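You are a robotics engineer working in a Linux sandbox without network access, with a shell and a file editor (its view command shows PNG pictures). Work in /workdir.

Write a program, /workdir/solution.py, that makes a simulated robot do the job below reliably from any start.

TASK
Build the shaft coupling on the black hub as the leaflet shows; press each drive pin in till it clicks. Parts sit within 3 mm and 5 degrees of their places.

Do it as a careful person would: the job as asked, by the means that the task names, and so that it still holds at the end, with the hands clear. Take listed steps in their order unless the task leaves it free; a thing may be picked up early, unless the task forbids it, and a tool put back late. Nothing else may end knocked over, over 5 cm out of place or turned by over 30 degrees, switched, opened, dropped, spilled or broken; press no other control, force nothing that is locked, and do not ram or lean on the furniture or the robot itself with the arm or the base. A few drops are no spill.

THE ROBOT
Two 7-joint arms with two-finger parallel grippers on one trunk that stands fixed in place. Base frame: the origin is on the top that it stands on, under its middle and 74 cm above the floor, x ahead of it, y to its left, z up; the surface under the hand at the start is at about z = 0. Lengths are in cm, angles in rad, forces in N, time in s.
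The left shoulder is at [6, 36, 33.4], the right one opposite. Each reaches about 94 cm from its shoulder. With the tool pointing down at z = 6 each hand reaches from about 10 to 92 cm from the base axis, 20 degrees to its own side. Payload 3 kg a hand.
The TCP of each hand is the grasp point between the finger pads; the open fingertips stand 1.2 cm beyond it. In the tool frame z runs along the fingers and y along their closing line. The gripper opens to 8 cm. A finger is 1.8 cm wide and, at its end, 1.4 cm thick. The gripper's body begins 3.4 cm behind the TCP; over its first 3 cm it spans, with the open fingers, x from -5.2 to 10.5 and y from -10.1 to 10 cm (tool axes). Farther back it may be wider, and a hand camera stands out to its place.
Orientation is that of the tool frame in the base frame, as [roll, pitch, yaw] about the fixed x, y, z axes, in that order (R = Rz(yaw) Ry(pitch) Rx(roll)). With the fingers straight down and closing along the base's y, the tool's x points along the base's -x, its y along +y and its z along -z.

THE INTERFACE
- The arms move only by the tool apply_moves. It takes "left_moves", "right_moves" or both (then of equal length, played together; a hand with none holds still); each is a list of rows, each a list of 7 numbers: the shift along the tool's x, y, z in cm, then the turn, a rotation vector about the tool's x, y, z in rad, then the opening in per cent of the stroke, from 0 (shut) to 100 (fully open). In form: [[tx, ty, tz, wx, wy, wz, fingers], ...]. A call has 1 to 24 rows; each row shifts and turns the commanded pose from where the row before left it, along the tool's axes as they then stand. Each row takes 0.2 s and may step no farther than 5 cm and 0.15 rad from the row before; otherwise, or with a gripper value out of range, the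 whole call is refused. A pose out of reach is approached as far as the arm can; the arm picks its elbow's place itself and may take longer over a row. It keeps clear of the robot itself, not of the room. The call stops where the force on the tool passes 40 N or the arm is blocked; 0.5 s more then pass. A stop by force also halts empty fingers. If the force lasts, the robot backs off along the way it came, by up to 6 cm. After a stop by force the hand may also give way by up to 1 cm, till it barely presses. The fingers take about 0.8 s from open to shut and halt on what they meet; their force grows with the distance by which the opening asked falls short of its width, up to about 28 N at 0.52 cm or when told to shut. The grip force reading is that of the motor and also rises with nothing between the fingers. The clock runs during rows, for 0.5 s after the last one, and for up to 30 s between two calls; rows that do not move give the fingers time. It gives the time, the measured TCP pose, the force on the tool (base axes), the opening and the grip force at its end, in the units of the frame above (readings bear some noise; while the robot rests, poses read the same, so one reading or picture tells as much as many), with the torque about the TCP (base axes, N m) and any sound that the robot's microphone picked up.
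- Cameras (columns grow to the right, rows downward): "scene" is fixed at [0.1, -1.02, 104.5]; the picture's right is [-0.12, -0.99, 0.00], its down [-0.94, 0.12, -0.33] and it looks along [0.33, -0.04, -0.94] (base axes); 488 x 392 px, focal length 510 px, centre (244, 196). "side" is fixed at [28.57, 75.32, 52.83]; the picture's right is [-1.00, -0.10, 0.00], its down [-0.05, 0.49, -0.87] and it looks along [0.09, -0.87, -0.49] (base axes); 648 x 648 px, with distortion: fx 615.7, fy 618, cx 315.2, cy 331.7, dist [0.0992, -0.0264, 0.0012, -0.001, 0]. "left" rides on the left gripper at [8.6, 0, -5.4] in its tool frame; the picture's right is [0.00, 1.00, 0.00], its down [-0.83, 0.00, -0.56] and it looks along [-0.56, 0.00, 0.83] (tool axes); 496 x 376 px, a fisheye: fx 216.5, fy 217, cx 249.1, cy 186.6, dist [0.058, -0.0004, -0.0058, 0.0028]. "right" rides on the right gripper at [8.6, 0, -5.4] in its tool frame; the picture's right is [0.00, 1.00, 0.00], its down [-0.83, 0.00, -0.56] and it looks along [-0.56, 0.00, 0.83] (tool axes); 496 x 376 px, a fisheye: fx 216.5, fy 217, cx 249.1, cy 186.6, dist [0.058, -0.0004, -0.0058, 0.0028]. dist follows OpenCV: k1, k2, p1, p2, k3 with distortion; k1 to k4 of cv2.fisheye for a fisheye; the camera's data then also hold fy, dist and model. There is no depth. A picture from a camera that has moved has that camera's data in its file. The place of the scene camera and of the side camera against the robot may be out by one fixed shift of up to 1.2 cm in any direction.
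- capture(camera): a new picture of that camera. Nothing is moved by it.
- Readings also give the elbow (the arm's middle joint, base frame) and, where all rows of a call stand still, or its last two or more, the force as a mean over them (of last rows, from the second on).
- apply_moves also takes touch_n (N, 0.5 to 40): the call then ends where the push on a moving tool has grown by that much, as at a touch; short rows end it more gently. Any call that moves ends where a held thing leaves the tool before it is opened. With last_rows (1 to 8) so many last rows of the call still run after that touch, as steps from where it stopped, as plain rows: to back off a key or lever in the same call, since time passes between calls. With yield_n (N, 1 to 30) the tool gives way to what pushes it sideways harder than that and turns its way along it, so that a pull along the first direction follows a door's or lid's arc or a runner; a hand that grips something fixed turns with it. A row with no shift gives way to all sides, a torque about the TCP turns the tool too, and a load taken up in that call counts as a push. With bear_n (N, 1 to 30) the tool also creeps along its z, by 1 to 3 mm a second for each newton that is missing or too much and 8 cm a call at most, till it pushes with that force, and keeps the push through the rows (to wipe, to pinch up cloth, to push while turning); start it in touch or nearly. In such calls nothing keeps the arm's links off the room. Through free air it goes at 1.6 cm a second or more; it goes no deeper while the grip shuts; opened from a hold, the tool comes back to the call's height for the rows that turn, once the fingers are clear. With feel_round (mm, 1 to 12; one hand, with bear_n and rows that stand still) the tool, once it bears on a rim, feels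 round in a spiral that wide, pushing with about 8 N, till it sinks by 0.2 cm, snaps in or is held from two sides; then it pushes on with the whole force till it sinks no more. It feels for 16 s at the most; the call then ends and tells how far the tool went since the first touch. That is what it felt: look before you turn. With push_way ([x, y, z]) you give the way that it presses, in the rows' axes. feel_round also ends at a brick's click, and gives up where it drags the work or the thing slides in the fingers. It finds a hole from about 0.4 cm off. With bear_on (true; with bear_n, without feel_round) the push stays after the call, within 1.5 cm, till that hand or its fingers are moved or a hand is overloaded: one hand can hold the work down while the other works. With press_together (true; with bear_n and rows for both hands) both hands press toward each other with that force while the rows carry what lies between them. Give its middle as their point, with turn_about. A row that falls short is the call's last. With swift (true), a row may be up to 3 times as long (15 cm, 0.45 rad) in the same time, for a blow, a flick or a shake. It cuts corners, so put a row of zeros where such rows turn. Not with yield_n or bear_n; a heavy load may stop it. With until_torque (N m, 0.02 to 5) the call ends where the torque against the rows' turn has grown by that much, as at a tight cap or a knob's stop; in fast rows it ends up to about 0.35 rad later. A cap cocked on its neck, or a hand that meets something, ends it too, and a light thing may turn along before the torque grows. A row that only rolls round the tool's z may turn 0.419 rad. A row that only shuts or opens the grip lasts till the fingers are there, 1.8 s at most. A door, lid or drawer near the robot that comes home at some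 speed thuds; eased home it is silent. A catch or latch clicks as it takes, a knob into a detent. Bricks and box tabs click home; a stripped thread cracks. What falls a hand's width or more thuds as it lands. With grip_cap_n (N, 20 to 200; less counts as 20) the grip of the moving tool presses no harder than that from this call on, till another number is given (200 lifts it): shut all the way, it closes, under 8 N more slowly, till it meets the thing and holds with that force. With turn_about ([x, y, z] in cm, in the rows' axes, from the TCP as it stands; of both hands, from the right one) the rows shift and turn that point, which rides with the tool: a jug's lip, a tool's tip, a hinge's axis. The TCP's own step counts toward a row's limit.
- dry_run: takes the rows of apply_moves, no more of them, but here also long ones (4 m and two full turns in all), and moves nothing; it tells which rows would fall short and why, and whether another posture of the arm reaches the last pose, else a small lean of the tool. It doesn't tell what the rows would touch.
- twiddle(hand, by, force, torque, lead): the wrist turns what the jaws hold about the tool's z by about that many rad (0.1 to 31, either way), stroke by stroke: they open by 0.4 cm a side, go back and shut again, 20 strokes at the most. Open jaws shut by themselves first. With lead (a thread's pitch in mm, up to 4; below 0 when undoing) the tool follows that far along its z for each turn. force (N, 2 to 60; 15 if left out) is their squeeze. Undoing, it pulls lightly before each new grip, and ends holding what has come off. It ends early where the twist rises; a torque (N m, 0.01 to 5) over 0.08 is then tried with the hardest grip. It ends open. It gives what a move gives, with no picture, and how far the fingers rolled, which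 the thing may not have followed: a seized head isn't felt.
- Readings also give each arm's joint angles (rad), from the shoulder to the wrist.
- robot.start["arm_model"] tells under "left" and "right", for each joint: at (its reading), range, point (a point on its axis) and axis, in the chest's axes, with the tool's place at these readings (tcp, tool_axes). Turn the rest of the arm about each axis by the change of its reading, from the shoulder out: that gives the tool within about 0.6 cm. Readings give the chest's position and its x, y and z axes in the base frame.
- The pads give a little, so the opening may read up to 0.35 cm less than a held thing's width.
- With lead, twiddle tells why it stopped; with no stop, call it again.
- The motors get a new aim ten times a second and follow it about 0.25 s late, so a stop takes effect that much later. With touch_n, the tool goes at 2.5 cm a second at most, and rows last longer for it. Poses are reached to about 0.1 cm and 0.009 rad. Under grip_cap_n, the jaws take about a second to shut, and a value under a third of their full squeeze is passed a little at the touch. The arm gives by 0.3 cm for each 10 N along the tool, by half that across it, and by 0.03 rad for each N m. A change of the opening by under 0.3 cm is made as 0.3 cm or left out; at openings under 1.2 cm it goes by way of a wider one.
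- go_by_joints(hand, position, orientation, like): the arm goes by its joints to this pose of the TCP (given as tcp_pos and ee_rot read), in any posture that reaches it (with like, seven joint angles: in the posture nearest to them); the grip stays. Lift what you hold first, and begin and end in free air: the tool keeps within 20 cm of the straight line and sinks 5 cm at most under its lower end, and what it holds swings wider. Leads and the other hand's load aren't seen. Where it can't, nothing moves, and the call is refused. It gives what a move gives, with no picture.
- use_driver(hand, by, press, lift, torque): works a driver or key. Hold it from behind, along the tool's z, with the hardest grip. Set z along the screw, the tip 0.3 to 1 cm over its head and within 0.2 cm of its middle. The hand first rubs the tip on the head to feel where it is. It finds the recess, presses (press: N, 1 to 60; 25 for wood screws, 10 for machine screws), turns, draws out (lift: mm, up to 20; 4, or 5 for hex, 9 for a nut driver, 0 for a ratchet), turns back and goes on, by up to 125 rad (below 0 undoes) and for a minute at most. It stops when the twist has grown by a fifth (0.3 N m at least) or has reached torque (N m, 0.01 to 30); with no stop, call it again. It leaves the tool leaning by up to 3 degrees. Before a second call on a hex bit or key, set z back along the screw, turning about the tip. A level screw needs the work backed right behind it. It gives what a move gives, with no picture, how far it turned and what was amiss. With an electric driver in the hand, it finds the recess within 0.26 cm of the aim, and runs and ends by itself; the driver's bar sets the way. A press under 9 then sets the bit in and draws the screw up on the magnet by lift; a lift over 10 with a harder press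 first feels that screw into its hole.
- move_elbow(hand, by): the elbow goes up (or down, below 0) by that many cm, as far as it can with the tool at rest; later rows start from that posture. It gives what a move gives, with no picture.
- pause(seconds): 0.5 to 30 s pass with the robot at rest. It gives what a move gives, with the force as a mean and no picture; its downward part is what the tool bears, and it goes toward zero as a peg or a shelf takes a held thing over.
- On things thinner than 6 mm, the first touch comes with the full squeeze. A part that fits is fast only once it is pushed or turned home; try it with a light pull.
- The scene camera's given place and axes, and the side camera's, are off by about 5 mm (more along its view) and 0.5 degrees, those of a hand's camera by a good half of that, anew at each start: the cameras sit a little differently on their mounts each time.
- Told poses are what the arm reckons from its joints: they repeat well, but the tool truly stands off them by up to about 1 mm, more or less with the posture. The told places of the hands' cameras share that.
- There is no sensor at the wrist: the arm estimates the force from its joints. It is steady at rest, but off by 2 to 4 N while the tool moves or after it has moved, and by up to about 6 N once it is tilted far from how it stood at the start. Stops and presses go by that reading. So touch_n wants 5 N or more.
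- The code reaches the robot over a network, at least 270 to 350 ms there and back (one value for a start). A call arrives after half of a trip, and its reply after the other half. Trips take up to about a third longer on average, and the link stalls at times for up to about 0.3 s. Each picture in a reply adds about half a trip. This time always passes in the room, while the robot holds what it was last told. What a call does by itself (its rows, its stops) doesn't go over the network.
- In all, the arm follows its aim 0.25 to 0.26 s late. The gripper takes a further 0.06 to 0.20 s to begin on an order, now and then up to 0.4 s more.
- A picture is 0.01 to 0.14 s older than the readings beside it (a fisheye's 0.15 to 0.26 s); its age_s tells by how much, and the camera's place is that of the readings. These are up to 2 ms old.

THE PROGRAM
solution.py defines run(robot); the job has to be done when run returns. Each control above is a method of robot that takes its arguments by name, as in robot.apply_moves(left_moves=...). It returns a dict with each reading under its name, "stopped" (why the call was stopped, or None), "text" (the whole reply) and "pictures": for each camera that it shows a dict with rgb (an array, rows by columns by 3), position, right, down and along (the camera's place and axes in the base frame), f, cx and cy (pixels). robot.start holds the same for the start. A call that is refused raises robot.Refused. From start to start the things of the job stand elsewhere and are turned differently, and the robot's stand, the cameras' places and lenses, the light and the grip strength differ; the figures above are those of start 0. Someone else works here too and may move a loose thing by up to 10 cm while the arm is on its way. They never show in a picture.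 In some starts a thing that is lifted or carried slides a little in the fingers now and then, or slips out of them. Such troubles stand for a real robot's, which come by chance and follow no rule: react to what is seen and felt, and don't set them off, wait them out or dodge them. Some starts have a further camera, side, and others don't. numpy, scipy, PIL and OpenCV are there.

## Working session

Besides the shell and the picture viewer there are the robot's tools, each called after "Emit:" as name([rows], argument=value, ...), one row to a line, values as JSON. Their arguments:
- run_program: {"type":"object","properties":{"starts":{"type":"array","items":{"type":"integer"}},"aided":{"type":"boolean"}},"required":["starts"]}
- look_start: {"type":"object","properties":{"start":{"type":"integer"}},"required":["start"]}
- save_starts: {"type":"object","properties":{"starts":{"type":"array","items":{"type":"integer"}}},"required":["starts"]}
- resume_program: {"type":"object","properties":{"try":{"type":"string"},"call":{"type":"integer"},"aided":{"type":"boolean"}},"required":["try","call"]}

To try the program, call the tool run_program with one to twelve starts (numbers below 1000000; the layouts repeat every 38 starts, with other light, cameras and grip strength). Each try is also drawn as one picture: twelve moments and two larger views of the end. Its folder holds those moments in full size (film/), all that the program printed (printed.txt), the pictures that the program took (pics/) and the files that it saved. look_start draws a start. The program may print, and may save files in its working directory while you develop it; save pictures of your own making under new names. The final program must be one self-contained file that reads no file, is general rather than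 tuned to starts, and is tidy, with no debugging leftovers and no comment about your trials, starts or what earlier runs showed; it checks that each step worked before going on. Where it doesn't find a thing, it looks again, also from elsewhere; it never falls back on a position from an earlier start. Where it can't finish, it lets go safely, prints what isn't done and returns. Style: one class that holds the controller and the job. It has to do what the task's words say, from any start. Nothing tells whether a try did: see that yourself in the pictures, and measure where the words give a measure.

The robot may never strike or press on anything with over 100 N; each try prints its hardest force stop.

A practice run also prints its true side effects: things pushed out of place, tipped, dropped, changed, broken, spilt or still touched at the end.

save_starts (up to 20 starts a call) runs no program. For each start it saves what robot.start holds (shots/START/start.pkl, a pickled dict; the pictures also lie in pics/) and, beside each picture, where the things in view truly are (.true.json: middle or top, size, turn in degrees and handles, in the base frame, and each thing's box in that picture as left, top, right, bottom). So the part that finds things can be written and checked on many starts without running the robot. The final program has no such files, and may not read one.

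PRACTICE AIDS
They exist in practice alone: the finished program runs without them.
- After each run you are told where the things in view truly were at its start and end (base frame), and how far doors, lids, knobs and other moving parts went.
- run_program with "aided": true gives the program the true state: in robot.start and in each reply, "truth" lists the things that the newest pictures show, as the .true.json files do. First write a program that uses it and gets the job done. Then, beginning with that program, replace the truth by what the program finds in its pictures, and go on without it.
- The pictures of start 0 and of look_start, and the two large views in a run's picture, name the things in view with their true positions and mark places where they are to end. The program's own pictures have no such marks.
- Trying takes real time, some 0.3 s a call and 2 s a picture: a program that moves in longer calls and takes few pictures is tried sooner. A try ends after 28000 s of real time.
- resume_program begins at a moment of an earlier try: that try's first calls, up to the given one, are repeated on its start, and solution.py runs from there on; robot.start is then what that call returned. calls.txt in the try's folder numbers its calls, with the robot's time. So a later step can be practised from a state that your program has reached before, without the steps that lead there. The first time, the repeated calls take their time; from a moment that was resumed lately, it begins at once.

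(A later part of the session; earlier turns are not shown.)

View /workdir/v/scenes0.png

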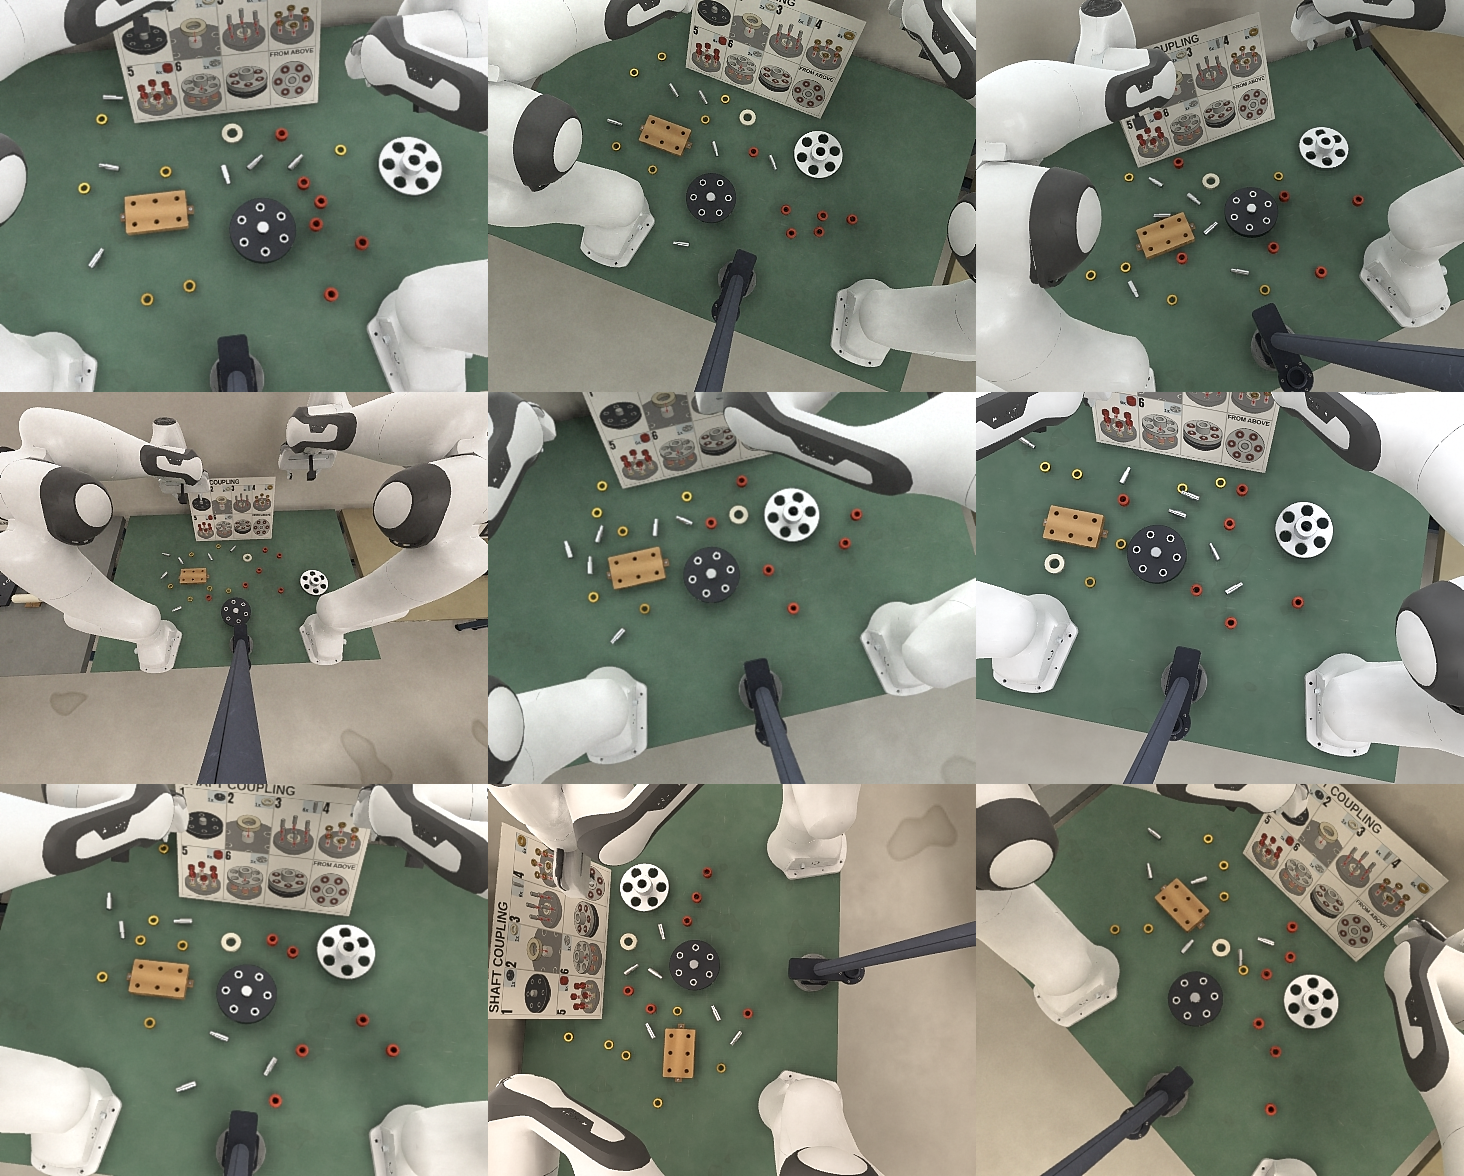

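View /workdir/v/scenes1.png

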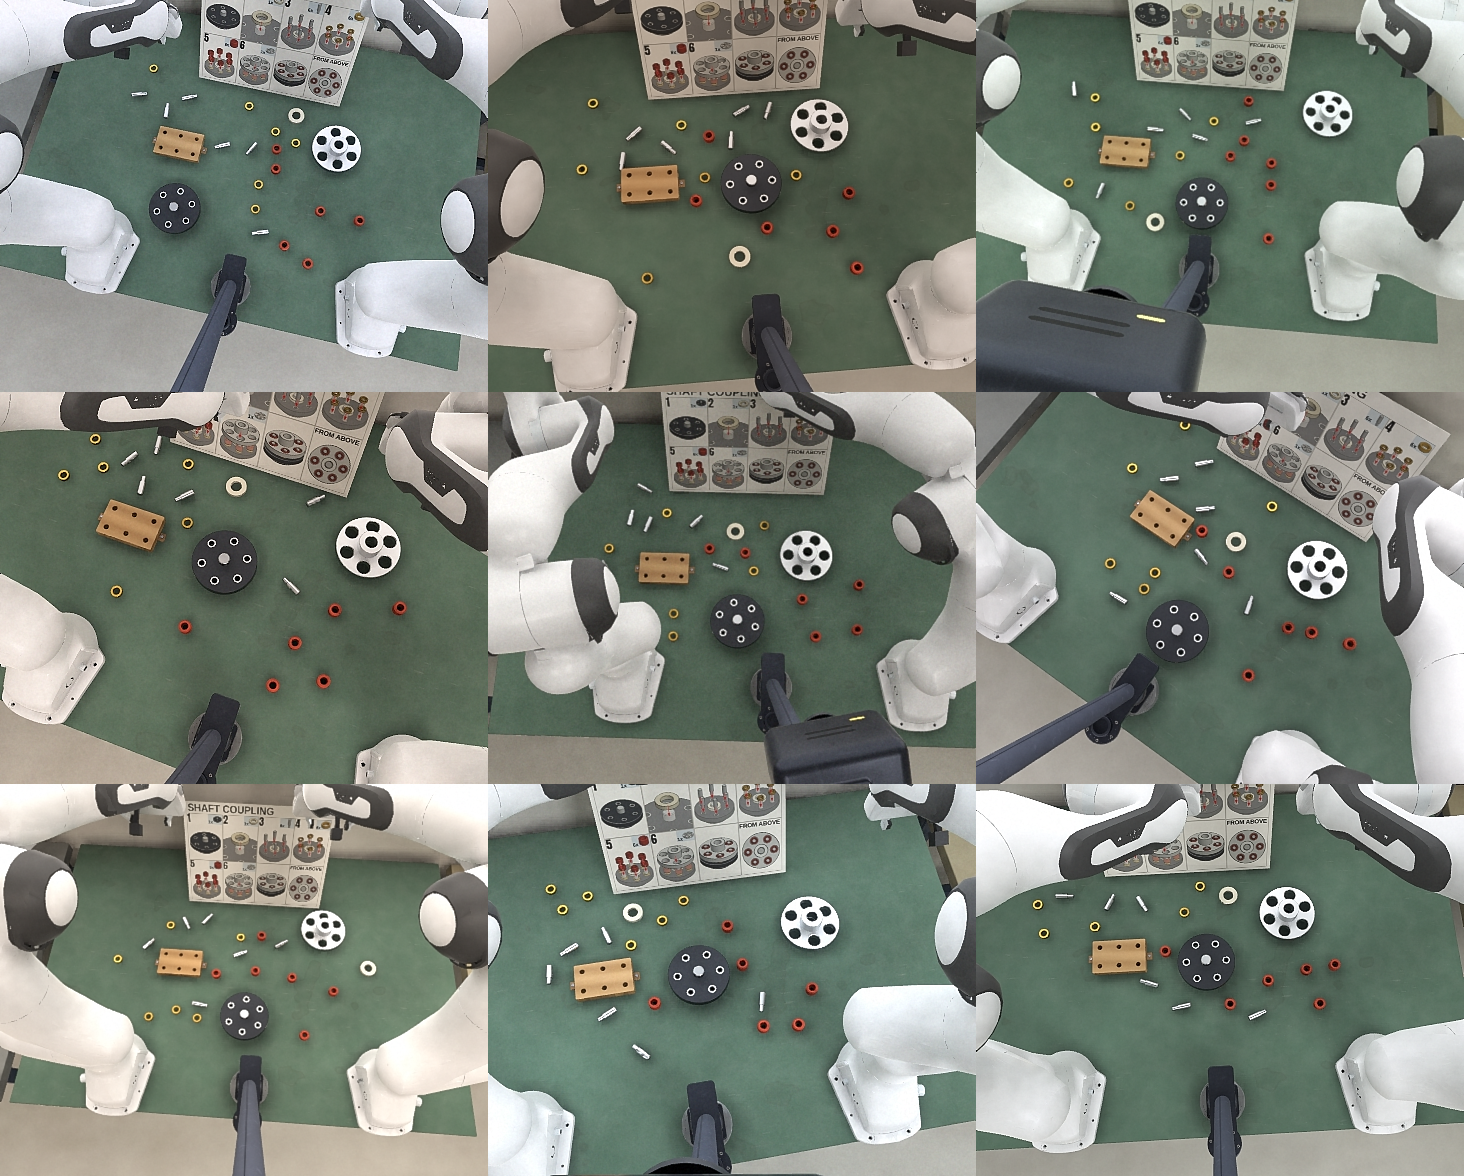

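```bash
cd /workdir; cat > stat.py <<'E'
import pickle, json, glob, numpy as np
for i in range(20):
    s=pickle.load(open(f'shots/{i}/start.pkl','rb'))
    print('==',i, {c:(p['rgb'].shape[:2],round(p['f']),p.get('model')) for c,p in s['pictures'].items()}, s['left_tcp_pos'], s['right_tcp_pos'], s['chest position'], s['arm_model']['left']['point'][0], s['pictures']['scene']['position'])
    T={}
    for f in glob.glob(f'shots/{i}/pics/*.true.json'):
        for t in json.load(open(f))['things']:
            T[(t['name'],tuple(t['centre']))]=t
    for n in sorted(set(k[0] for k in T)):
        print('   ',n,[ (k[1][:2],T[k]['yaw']) if 'hub' in n or 'pin' in n else k[1][:2] for k in T if k[0]==n], set((tuple(T[k]['size']),k[1][2]) for k in T if k[0]==n))
E
mv stat.py st.py; python3 st.py
```

```text
== 0 {'scene': ((392, 488), 510, None), 'right': ((376, 496), 216, 'fisheye'), 'left': ((376, 496), 216, 'fisheye'), 'side': ((648, 648), 616, 'radial')} [65.6, 8.86, 27.69] [46.27, -34.15, 26.66] [0.01, 0.0, 33.4] [6.0, 36.0, 0.0] [ 1.000e-01 -1.020e+00  1.045e+02]
    brass collar [(58.8, 23.9), (18.8, 7.5), (44.7, -28.4), (44.2, 10.5), (42.5, 28.2), (17.1, 16.1)] {((2.4, 2.4, 0.8), 0.4)}
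    drive pin [((41.8, -2.5), -170.0)] {((1.4, 1.4, 4.5), 0.7)}
    driven hub [((38.9, -42.5), -101.0)] {((13.6, 13.6, 4.6), 2.3)}
    driving hub [((27.9, -8.6), 179.0)] {((13.6, 13.6, 5.4), 2.7)}
    nylon spacer [(51.7, -5.0)] {((4.6, 4.6, 0.9), 0.5)}
    rubber buffer [(33.0, -21.9), (49.8, -15.9), (28.2, -20.0), (13.5, -20.5), (23.1, -28.8), (37.7, -18.9)] {((2.6, 2.6, 2.0), 1.0)}
== 1 {'scene': ((392, 488), 414, None), 'right': ((376, 496), 216, 'fisheye'), 'left': ((376, 496), 216, 'fisheye'), 'side': ((648, 648), 849, 'radial')} [52.05, 40.45, 27.22] [65.09, -19.03, 30.97] [-0.0, -0.01, 33.39] [6.0, 36.0, 0.0] [  3.4    2.68 115.03]
    brass collar [(22.3, 45.0), (38.6, 24.3), (19.7, 32.7), (46.4, 21.1), (44.6, 48.9), (52.1, 43.3)] {((2.4, 2.4, 0.8), 0.4)}
    drive pin [((43.6, 35.9), -126.0)] {((1.4, 1.4, 4.5), 0.7)}
    driven hub [((40.1, -9.2), -178.0)] {((13.6, 13.6, 4.6), 2.3)}
    driving hub [((17.7, 14.2), -131.0)] {((13.6, 13.6, 5.4), 2.7)}
    nylon spacer [(43.5, 13.2)] {((4.6, 4.6, 0.9), 0.5)}
    rubber buffer [(22.2, -6.0), (16.7, -9.5), (24.3, -15.9), (34.4, 8.0), (26.2, -23.8), (19.8, -16.5)] {((2.6, 2.6, 2.0), 1.0)}
== 2 {'scene': ((392, 488), 444, None), 'right': ((376, 496), 216, 'fisheye'), 'left': ((376, 496), 216, 'fisheye'), 'side': ((648, 648), 874, 'radial')} [55.96, 10.53, 25.51] [49.91, -35.13, 34.95] [0.01, -0.01, 33.4] [6.0, 36.0, 0.0] [-10.41  16.48 105.44]
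    brass collar [(32.6, 33.3), (31.2, 24.9), (39.4, -21.1), (19.1, 17.2), (12.6, -4.0), (55.2, 16.3)] {((2.4, 2.4, 0.8), 0.4)}
    drive pin [((41.8, 2.5), -155.0)] {((1.4, 1.4, 4.5), 0.7)}
    driven hub [((42.2, -36.5), -78.0)] {((13.6, 13.6, 4.6), 2.3)}
    driving hub [((31.7, -9.2), 89.0)] {((13.6, 13.6, 5.4), 2.7)}
    nylon spacer [(45.2, -3.7)] {((4.6, 4.6, 0.9), 0.5)}
    rubber buffer [(27.7, 11.4), (11.0, -18.2), (33.0, -19.6), (21.2, -10.5), (24.2, -36.7), (53.8, 2.4)] {((2.6, 2.6, 2.0), 1.0)}
== 3 {'scene': ((392, 488), 190, None), 'right': ((376, 496), 216, 'fisheye'), 'left': ((376, 496), 216, 'fisheye'), 'side': ((648, 648), 682, 'radial')} [61.78, 20.64, 25.65] [60.76, -26.9, 35.31] [-0.01, 0.01, 33.4] [6.0, 36.0, 0.0] [-9.5  -0.27 87.51]
    brass collar [(26.4, 5.3), (22.9, 24.0), (48.4, 25.1), (53.1, 10.6), (30.1, 34.3), (28.1, 14.7)] {((2.4, 2.4, 0.8), 0.4)}
    drive pin [((36.2, 38.1), 143.0)] {((1.4, 1.4, 4.5), 0.7)}
    driven hub [((28.8, -37.3), 179.0)] {((13.6, 13.6, 4.6), 2.3)}
    driving hub [((14.8, 1.9), -167.0)] {((13.6, 13.6, 5.4), 2.7)}
    nylon spacer [(45.1, -4.9)] {((4.6, 4.6, 0.9), 0.5)}
    rubber buffer [(23.0, 14.9), (45.3, -22.0), (28.8, -3.1), (49.2, -14.7), (36.7, -10.4), (25.3, -20.3)] {((2.6, 2.6, 2.0), 1.0)}
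== 4 {'scene': ((392, 488), 436, None), 'right': ((376, 496), 216, 'fisheye'), 'left': ((376, 496), 216, 'fisheye'), 'side': ((648, 648), 685, 'radial')} [54.91, 36.07, 31.37] [51.07, -9.13, 35.9] [0.0, -0.01, 33.42] [6.0, 36.0, 0.0] [ 11.43   3.44 107.29]
    brass collar [(51.3, 30.3), (45.1, 24.9), (50.5, 7.3), (24.9, 23.3), (30.4, 35.0), (57.9, 27.8)] {((2.4, 2.4, 0.8), 0.4)}
    drive pin [((43.5, 39.0), 7.0)] {((1.4, 1.4, 4.5), 0.7)}
    driven hub [((39.8, -17.3), -93.0)] {((13.6, 13.6, 4.6), 2.3)}
    driving hub [((29.0, 5.4), 32.0)] {((13.6, 13.6, 5.4), 2.7)}
    nylon spacer [(42.9, -4.4)] {((4.6, 4.6, 0.9), 0.5)}
    rubber buffer [(27.4, -8.4), (36.3, -33.1), (29.8, -28.5), (42.1, 2.8), (51.1, -7.0), (17.0, -12.2)] {((2.6, 2.6, 2.0), 1.0)}
== 5 {'scene': ((392, 488), 447, None), 'right': ((376, 496), 216, 'fisheye'), 'left': ((376, 496), 216, 'fisheye'), 'side': ((648, 648), 844, 'radial')} [47.28, 29.97, 29.4] [56.7, -14.51, 29.21] [-0.0, 0.02, 33.4] [6.0, 36.0, 0.0] [  7.14  -6.55 104.67]
    brass collar [(17.9, 26.4), (28.2, 21.4), (47.7, 1.1), (43.1, 35.6), (43.4, 43.7), (44.5, 9.9)] {((2.4, 2.4, 0.8), 0.4)}
    drive pin [((45.0, 24.1), -13.0)] {((1.4, 1.4, 4.5), 0.7)}
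    driven hub [((39.7, -20.5), 121.0)] {((13.6, 13.6, 4.6), 2.3)}
    driving hub [((27.0, 12.0), -90.0)] {((13.6, 13.6, 5.4), 2.7)}
    nylon spacer [(20.6, 35.6)] {((4.6, 4.6, 0.9), 0.5)}
    rubber buffer [(20.8, 1.6), (37.8, -3.0), (14.9, -7.7), (38.7, 23.0), (46.7, -4.3), (22.4, -22.0)] {((2.6, 2.6, 2.0), 1.0)}
== 6 {'scene': ((392, 488), 471, None), 'right': ((376, 496), 216, 'fisheye'), 'left': ((376, 496), 216, 'fisheye'), 'side': ((648, 648), 874, 'radial')} [55.2, 25.72, 28.57] [58.14, -23.64, 30.65] [-0.02, 0.01, 33.38] [6.0, 36.0, 0.0] [  2.93  -0.62 106.77]
    brass collar [(24.6, 23.6), (44.1, 19.0), (34.2, 36.5), (44.4, 29.3), (70.1, 27.9), (49.9, 27.1)] {((2.4, 2.4, 0.8), 0.4)}
    drive pin [((11.4, 13.3), 116.0)] {((1.4, 1.4, 4.5), 0.7)}
    driven hub [((46.5, -19.7), -175.0)] {((13.6, 13.6, 4.6), 2.3)}
    driving hub [((33.1, 2.4), -91.0)] {((13.6, 13.6, 5.4), 2.7)}
    nylon spacer [(46.2, 7.6)] {((4.6, 4.6, 0.9), 0.5)}
    rubber buffer [(10.6, -6.2), (30.3, -24.1), (22.0, -11.1), (45.0, -7.2), (47.7, -2.2), (24.3, -31.0)] {((2.6, 2.6, 2.0), 1.0)}
== 7 {'scene': ((392, 488), 377, None), 'right': ((376, 496), 216, 'fisheye'), 'left': ((376, 496), 216, 'fisheye'), 'side': ((648, 648), 796, 'radial')} [57.07, 33.9, 32.24] [50.27, -18.18, 32.62] [-0.02, 0.0, 33.38] [6.0, 36.0, 0.0] [ 21.22  11.33 104.82]
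    brass collar [(40.2, 36.5), (23.6, 26.6), (36.2, 11.8), (49.5, 24.3), (54.3, 21.7), (65.4, 20.0)] {((2.4, 2.4, 0.8), 0.4)}
    drive pin [((41.7, -9.9), 107.0)] {((1.4, 1.4, 4.5), 0.7)}
    driven hub [((47.1, -22.2), 3.0)] {((13.6, 13.6, 4.6), 2.3)}
    driving hub [((31.8, -0.7), -91.0)] {((13.6, 13.6, 5.4), 2.7)}
    nylon spacer [(50.8, -6.9)] {((4.6, 4.6, 0.9), 0.5)}
    rubber buffer [(49.8, 6.8), (43.3, 11.4), (32.4, -20.0), (16.9, 11.6), (34.7, -13.1), (29.8, -27.2)] {((2.6, 2.6, 2.0), 1.0)}
== 8 {'scene': ((392, 488), 414, None), 'right': ((376, 496), 216, 'fisheye'), 'left': ((376, 496), 216, 'fisheye'), 'side': ((648, 648), 731, 'radial')} [58.55, 30.45, 27.18] [55.0, -19.02, 25.94] [-0.01, -0.0, 33.4] [6.0, 36.0, 0.0] [ 14.61  -3.72 105.33]
    brass collar [(51.0, 33.9), (17.8, 40.4), (24.4, 34.5), (34.6, 9.4), (53.3, 42.5), (44.9, 27.3)] {((2.4, 2.4, 0.8), 0.4)}
    drive pin [((28.4, 23.9), 7.0)] {((1.4, 1.4, 4.5), 0.7)}
    driven hub [((41.2, -8.1), -81.0)] {((13.6, 13.6, 4.6), 2.3)}
    driving hub [((20.6, 12.0), -157.0)] {((13.6, 13.6, 5.4), 2.7)}
    nylon spacer [(34.6, 17.6)] {((4.6, 4.6, 0.9), 0.5)}
    rubber buffer [(38.0, 4.5), (26.0, -10.8), (27.8, -3.1), (15.6, -19.7), (51.7, 8.8), (45.6, 3.5)] {((2.6, 2.6, 2.0), 1.0)}
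== 9 {'scene': ((392, 488), 402, None), 'right': ((376, 496), 216, 'fisheye'), 'left': ((376, 496), 216, 'fisheye'), 'side': ((648, 648), 874, 'radial')} [50.94, 32.14, 26.1] [59.16, -24.45, 33.79] [0.02, 0.0, 33.4] [6.0, 36.0, 0.0] [ -0.93  -3.43 108.84]
    brass collar [(21.5, -1.9), (42.7, -9.0), (28.5, -1.3), (44.8, -2.7), (56.7, 36.6), (50.9, 6.3)] {((2.4, 2.4, 0.8), 0.4)}
    drive pin [((38.2, 2.8), 152.0)] {((1.4, 1.4, 4.5), 0.7)}
    driven hub [((43.2, -20.4), 12.0)] {((13.6, 13.6, 4.6), 2.3)}
    driving hub [((16.6, 19.1), 114.0)] {((13.6, 13.6, 5.4), 2.7)}
    nylon spacer [(50.9, -7.6)] {((4.6, 4.6, 0.9), 0.5)}
    rubber buffer [(24.6, -19.1), (13.4, -11.4), (39.5, -4.1), (10.1, -18.3), (24.3, -29.8), (33.7, -5.1)] {((2.6, 2.6, 2.0), 1.0)}
== 10 {'scene': ((392, 488), 476, None), 'right': ((376, 496), 216, 'fisheye'), 'left': ((376, 496), 216, 'fisheye'), 'side': ((648, 648), 704, 'radial')} [59.09, 20.23, 35.71] [52.42, -25.56, 29.09] [0.0, -0.0, 33.39] [6.0, 36.0, 0.0] [ -1.96   7.41 102.88]
    brass collar [(34.9, -10.5), (35.9, 10.5), (40.0, 38.7), (13.8, 24.2), (57.1, 36.4), (49.7, 15.3)] {((2.4, 2.4, 0.8), 0.4)}
    drive pin [((41.2, 29.4), 172.0)] {((1.4, 1.4, 4.5), 0.7)}
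    driven hub [((46.7, -17.3), -71.0)] {((13.6, 13.6, 4.6), 2.3)}
    driving hub [((32.9, 0.2), -88.0)] {((13.6, 13.6, 5.4), 2.7)}
    nylon spacer [(17.0, 4.0)] {((4.6, 4.6, 0.9), 0.5)}
    rubber buffer [(30.3, 12.8), (45.9, 8.9), (22.8, -2.5), (12.5, -20.9), (29.5, -21.8), (20.9, -16.9)] {((2.6, 2.6, 2.0), 1.0)}
== 11 {'scene': ((392, 488), 429, None), 'right': ((376, 496), 216, 'fisheye'), 'left': ((376, 496), 216, 'fisheye'), 'side': ((648, 648), 728, 'radial')} [62.2, 19.55, 28.67] [49.21, -40.1, 27.48] [-0.0, 0.01, 33.39] [6.0, 36.0, 0.0] [ -8.52  -5.95 110.65]
    brass collar [(30.3, 8.3), (41.2, -0.1), (15.3, 20.0), (36.8, 32.5), (20.2, 37.3), (45.7, 34.1)] {((2.4, 2.4, 0.8), 0.4)}
    drive pin [((42.4, 8.0), -132.0)] {((1.4, 1.4, 4.5), 0.7)}
    driven hub [((45.6, -31.4), -31.0)] {((13.6, 13.6, 4.6), 2.3)}
    driving hub [((16.9, 0.9), -86.0)] {((13.6, 13.6, 5.4), 2.7)}
    nylon spacer [(11.4, 12.8)] {((4.6, 4.6, 0.9), 0.5)}
    rubber buffer [(29.9, -16.6), (47.8, -9.3), (31.0, -5.4), (35.8, -8.8), (23.7, -16.8), (9.4, -16.9)] {((2.6, 2.6, 2.0), 1.0)}
== 12 {'scene': ((392, 488), 518, None), 'right': ((376, 496), 216, 'fisheye'), 'left': ((376, 496), 216, 'fisheye'), 'side': ((648, 648), 756, 'radial')} [51.43, 21.98, 26.33] [52.6, -20.48, 26.62] [-0.0, -0.01, 33.41] [6.0, 36.0, 0.0] [  2.15  -7.2  106.5 ]
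    brass collar [(20.4, 30.2), (52.1, 49.5), (39.9, 21.9), (41.3, 52.4), (53.2, 26.9), (46.1, 44.8)] {((2.4, 2.4, 0.8), 0.4)}
    drive pin [((49.9, 40.0), 153.0)] {((1.4, 1.4, 4.5), 0.7)}
    driven hub [((47.2, -16.6), -176.0)] {((13.6, 13.6, 4.6), 2.3)}
    driving hub [((33.4, 10.7), 175.0)] {((13.6, 13.6, 5.4), 2.7)}
    nylon spacer [(51.6, 14.8)] {((4.6, 4.6, 0.9), 0.5)}
    rubber buffer [(13.0, -7.0), (36.7, -26.4), (22.5, -8.4), (17.2, -16.2), (31.8, -14.0), (18.2, 13.7)] {((2.6, 2.6, 2.0), 1.0)}
== 13 {'scene': ((392, 488), 538, None), 'right': ((376, 496), 216, 'fisheye'), 'left': ((376, 496), 216, 'fisheye'), 'side': ((648, 648), 693, 'radial')} [48.09, 46.9, 29.03] [65.0, -1.33, 27.79] [-0.01, -0.01, 33.41] [6.0, 36.0, 0.0] [ -9.94   8.51 137.05]
    brass collar [(45.7, 28.3), (30.1, 4.6), (12.3, 24.8), (18.1, 25.0), (42.8, 2.0), (35.3, 43.1)] {((2.4, 2.4, 0.8), 0.4)}
    drive pin [((42.2, 33.2), 162.0)] {((1.4, 1.4, 4.5), 0.7)}
    driven hub [((34.5, -9.0), -90.0)] {((13.6, 13.6, 4.6), 2.3)}
    driving hub [((16.1, 8.6), 132.0)] {((13.6, 13.6, 5.4), 2.7)}
    nylon spacer [(40.9, 9.7)] {((4.6, 4.6, 0.9), 0.5)}
    rubber buffer [(34.8, 7.0), (22.6, -7.9), (15.1, -21.8), (35.7, 16.4), (26.9, -22.6), (13.1, -11.3)] {((2.6, 2.6, 2.0), 1.0)}
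== 14 {'scene': ((392, 488), 478, None), 'right': ((376, 496), 216, 'fisheye'), 'left': ((376, 496), 216, 'fisheye'), 'side': ((648, 648), 779, 'radial')} [56.01, 9.44, 25.7] [50.95, -30.37, 28.76] [-0.01, -0.0, 33.4] [6.0, 36.0, 0.0] [  9.58 -14.83 107.05]
    brass collar [(23.6, 12.0), (41.4, 31.6), (19.2, 11.8), (57.9, 27.8), (19.6, 21.7), (52.2, -1.2)] {((2.4, 2.4, 0.8), 0.4)}
    drive pin [((29.5, -9.8), 15.0)] {((1.4, 1.4, 4.5), 0.7)}
    driven hub [((44.9, -18.1), -3.0)] {((13.6, 13.6, 4.6), 2.3)}
    driving hub [((15.6, -0.3), -15.0)] {((13.6, 13.6, 5.4), 2.7)}
    nylon spacer [(40.2, 0.9)] {((4.6, 4.6, 0.9), 0.5)}
    rubber buffer [(33.1, -1.9), (32.1, -24.6), (16.5, -18.3), (37.7, 8.7), (30.1, -19.8), (34.7, -32.9)] {((2.6, 2.6, 2.0), 1.0)}
== 15 {'scene': ((392, 488), 361, None), 'right': ((376, 496), 216, 'fisheye'), 'left': ((376, 496), 216, 'fisheye'), 'side': ((648, 648), 676, 'radial')} [63.07, 30.18, 28.58] [64.82, -16.22, 28.62] [0.01, 0.02, 33.4] [6.0, 36.0, 0.0] [ -5.3    1.08 102.05]
    brass collar [(35.2, 42.4), (47.8, 27.9), (17.9, 30.1), (20.5, 22.5), (18.4, 16.2), (45.0, 5.4)] {((2.4, 2.4, 0.8), 0.4)}
    drive pin [((22.5, 15.8), -96.0)] {((1.4, 1.4, 4.5), 0.7)}
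    driven hub [((48.9, -20.1), -2.0)] {((13.6, 13.6, 4.6), 2.3)}
    driving hub [((19.3, 2.6), -63.0)] {((13.6, 13.6, 5.4), 2.7)}
    nylon spacer [(37.2, -33.8)] {((4.6, 4.6, 0.9), 0.5)}
    rubber buffer [(28.9, -23.0), (15.3, -14.6), (32.4, -10.8), (33.8, 0.2), (45.6, -1.0), (32.1, 11.8)] {((2.6, 2.6, 2.0), 1.0)}
== 16 {'scene': ((392, 488), 507, None), 'right': ((376, 496), 216, 'fisheye'), 'left': ((376, 496), 216, 'fisheye'), 'side': ((648, 648), 874, 'radial')} [61.52, 1.37, 35.59] [47.46, -47.53, 27.33] [0.01, 0.0, 33.39] [6.0, 36.0, 0.0] [ -8.77  -2.63 108.48]
    brass collar [(54.4, 26.4), (42.6, 11.4), (57.1, 20.3), (47.8, 3.6), (60.4, 28.9), (52.3, -2.1)] {((2.4, 2.4, 0.8), 0.4)}
    drive pin [((26.9, 18.2), 116.0)] {((1.4, 1.4, 4.5), 0.7)}
    driven hub [((41.2, -30.4), -61.0)] {((13.6, 13.6, 4.6), 2.3)}
    driving hub [((32.0, -3.0), -90.0)] {((13.6, 13.6, 5.4), 2.7)}
    nylon spacer [(51.0, 10.2)] {((4.6, 4.6, 0.9), 0.5)}
    rubber buffer [(33.5, -13.1), (18.5, -15.0), (43.6, -11.3), (25.3, -27.3), (27.6, 7.6), (17.6, -22.5)] {((2.6, 2.6, 2.0), 1.0)}
== 17 {'scene': ((392, 488), 443, None), 'right': ((376, 496), 216, 'fisheye'), 'left': ((376, 496), 216, 'fisheye'), 'side': ((648, 648), 698, 'radial')} [54.91, 11.01, 26.64] [50.78, -25.95, 31.61] [0.02, 0.01, 33.4] [6.0, 36.0, 0.0] [  5.25  -0.29 104.27]
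    brass collar [(45.7, 6.9), (43.2, 29.2), (62.8, 34.3), (52.4, 2.7), (49.9, 43.6), (42.2, 41.8)] {((2.4, 2.4, 0.8), 0.4)}
    drive pin [((28.1, 16.1), 69.0)] {((1.4, 1.4, 4.5), 0.7)}
    driven hub [((43.8, -18.5), -13.0)] {((13.6, 13.6, 4.6), 2.3)}
    driving hub [((32.0, 2.0), -90.0)] {((13.6, 13.6, 5.4), 2.7)}
    nylon spacer [(49.5, -4.3)] {((4.6, 4.6, 0.9), 0.5)}
    rubber buffer [(35.7, 11.9), (21.9, -3.1), (27.0, -12.5), (20.8, -24.2), (29.3, -21.9), (30.0, -28.7)] {((2.6, 2.6, 2.0), 1.0)}
== 18 {'scene': ((392, 488), 462, None), 'right': ((376, 496), 216, 'fisheye'), 'left': ((376, 496), 216, 'fisheye'), 'side': ((648, 648), 796, 'radial')} [61.08, 21.9, 35.48] [52.4, -28.26, 28.13] [-0.0, 0.01, 33.39] [6.0, 36.0, 0.0] [  7.94   8.49 105.42]
    brass collar [(49.1, 5.6), (45.7, 27.1), (43.9, 36.1), (21.9, 17.6), (40.3, 6.4), (48.7, 33.5)] {((2.4, 2.4, 0.8), 0.4)}
    drive pin [((24.0, 30.0), 44.0)] {((1.4, 1.4, 4.5), 0.7)}
    driven hub [((45.1, -27.9), -94.0)] {((13.6, 13.6, 4.6), 2.3)}
    driving hub [((24.4, 2.5), 165.0)] {((13.6, 13.6, 5.4), 2.7)}
    nylon spacer [(37.4, -16.4)] {((4.6, 4.6, 0.9), 0.5)}
    rubber buffer [(34.0, -9.9), (23.4, -20.4), (40.0, -1.8), (35.8, 8.9), (18.3, -18.9), (22.8, -27.9)] {((2.6, 2.6, 2.0), 1.0)}
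== 19 {'scene': ((392, 488), 427, None), 'right': ((376, 496), 216, 'fisheye'), 'left': ((376, 496), 216, 'fisheye'), 'side': ((648, 648), 646, 'radial')} [63.55, 26.74, 32.02] [57.3, -22.21, 33.21] [0.01, 0.01, 33.37] [6.0, 36.0, 0.0] [  6.34   4.92 109.34]
    brass collar [(39.1, -13.4), (45.4, 14.1), (17.0, 23.4), (17.5, 30.4), (55.8, 27.8), (34.5, -12.8)] {((2.4, 2.4, 0.8), 0.4)}
    drive pin [((37.5, 30.3), -92.0)] {((1.4, 1.4, 4.5), 0.7)}
    driven hub [((39.1, -23.9), -86.0)] {((13.6, 13.6, 4.6), 2.3)}
    driving hub [((13.9, 2.7), -174.0)] {((13.6, 13.6, 5.4), 2.7)}
    nylon spacer [(44.5, 29.7)] {((4.6, 4.6, 0.9), 0.5)}
    rubber buffer [(16.5, -18.0), (46.1, -35.6), (27.7, -37.2), (25.8, 2.5), (22.7, -10.6), (28.1, -6.3)] {((2.6, 2.6, 2.0), 1.0)}
```

```bash
cd /workdir; python3 -c "
import cv2, numpy as np
ims=[]
for i in [0,1,2,4,6,7]:
    im=cv2.imread(f'shots/{i}/pics/000_left.png'); print(im.shape)
    ims.append(cv2.resize(im,(600,450),interpolation=cv2.INTER_CUBIC))
cv2.imwrite('v/lefts.png',np.vstack([np.hstack(ims[:3]),np.hstack(ims[3:])]))
"
```

```text
(376, 496, 3)
(376, 496, 3)
(376, 496, 3)
(376, 496, 3)
(376, 496, 3)
(376, 496, 3)
```

View /workdir/v/lefts.png

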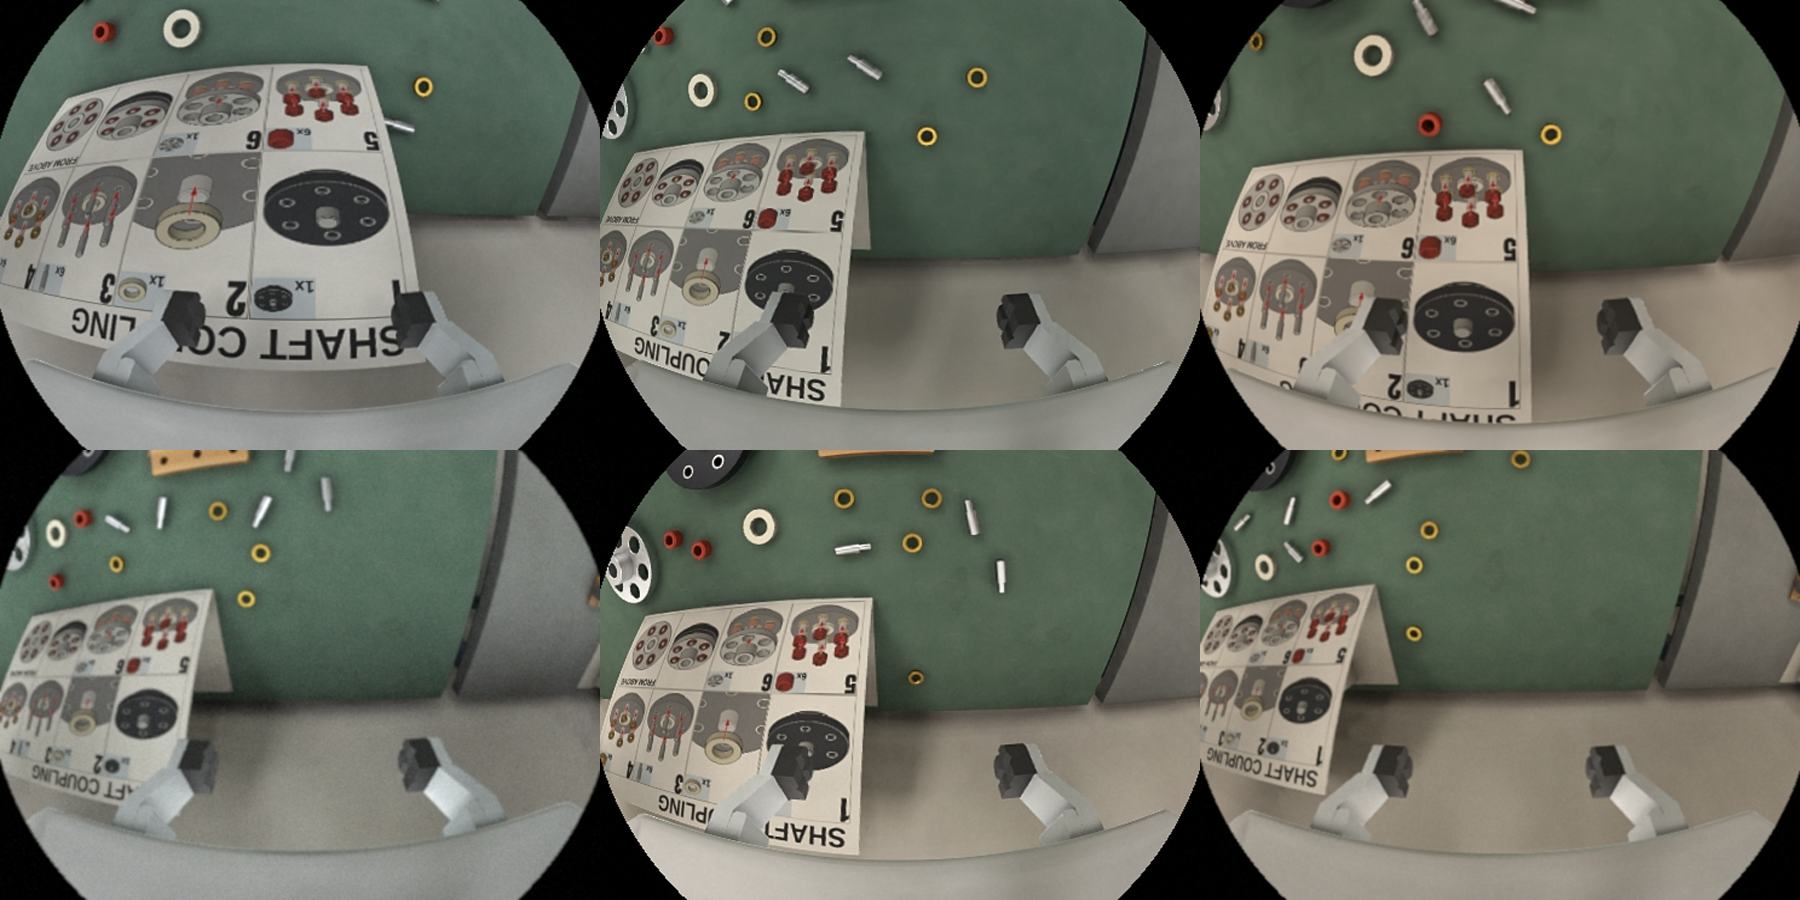

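Emit:
save_starts(starts=[20,21,22,23,24,25,26,27,28,29,30,31,32,33,34,35,36,37,38,39])

```text
shots/20: start.pkl, pics/000_scene.true.json, pics/000_right.true.json, pics/000_left.true.json, pics/000_side.true.json
shots/21: start.pkl, pics/000_scene.true.json, pics/000_right.true.json, pics/000_left.true.json, pics/000_side.true.json
shots/22: start.pkl, pics/000_scene.true.json, pics/000_right.true.json, pics/000_left.true.json, pics/000_side.true.json
shots/23: start.pkl, pics/000_scene.true.json, pics/000_right.true.json, pics/000_left.true.json, pics/000_side.true.json
shots/24: start.pkl, pics/000_scene.true.json, pics/000_right.true.json, pics/000_left.true.json, pics/000_side.true.json
shots/25: start.pkl, pics/000_scene.true.json, pics/000_right.true.json, pics/000_left.true.json, pics/000_side.true.json
shots/26: start.pkl, pics/000_scene.true.json, pics/000_right.true.json, pics/000_left.true.json, pics/000_side.true.json
shots/27: start.pkl, pics/000_scene.true.json, pics/000_right.true.json, pics/000_left.true.json, pics/000_side.true.json
shots/28: start.pkl, pics/000_scene.true.json, pics/000_right.true.json, pics/000_left.true.json, pics/000_side.true.json
shots/29: start.pkl, pics/000_scene.true.json, pics/000_right.true.json, pics/000_left.true.json, pics/000_side.true.json
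shots/30: start.pkl, pics/000_scene.true.json, pics/000_right.true.json, pics/000_left.true.json, pics/000_side.true.json
shots/31: start.pkl, pics/000_scene.true.json, pics/000_right.true.json, pics/000_left.true.json, pics/000_side.true.json
shots/32: start.pkl, pics/000_scene.true.json, pics/000_right.true.json, pics/000_left.true.json, pics/000_side.true.json
shots/33: start.pkl, pics/000_scene.true.json, pics/000_right.true.json, pics/000_left.true.json, pics/000_side.true.json
shots/34: start.pkl, pics/000_scene.true.json, pics/000_right.true.json, pics/000_left.true.json, pics/000_side.true.json
shots/35: start.pkl, pics/000_scene.true.json, pics/000_right.true.json, pics/000_left.true.json, pics/000_side.true.json
shots/36: start.pkl, pics/000_scene.true.json, pics/000_right.true.json, pics/000_left.true.json, pics/000_side.true.json
shots/37: start.pkl, pics/000_scene.true.json, pics/000_right.true.json, pics/000_left.true.json, pics/000_side.true.json
shots/38: start.pkl, pics/000_scene.true.json, pics/000_right.true.json, pics/000_left.true.json, pics/000_side.true.json
shots/39: start.pkl, pics/000_scene.true.json, pics/000_right.true.json, pics/000_left.true.json, pics/000_side.true.json
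```

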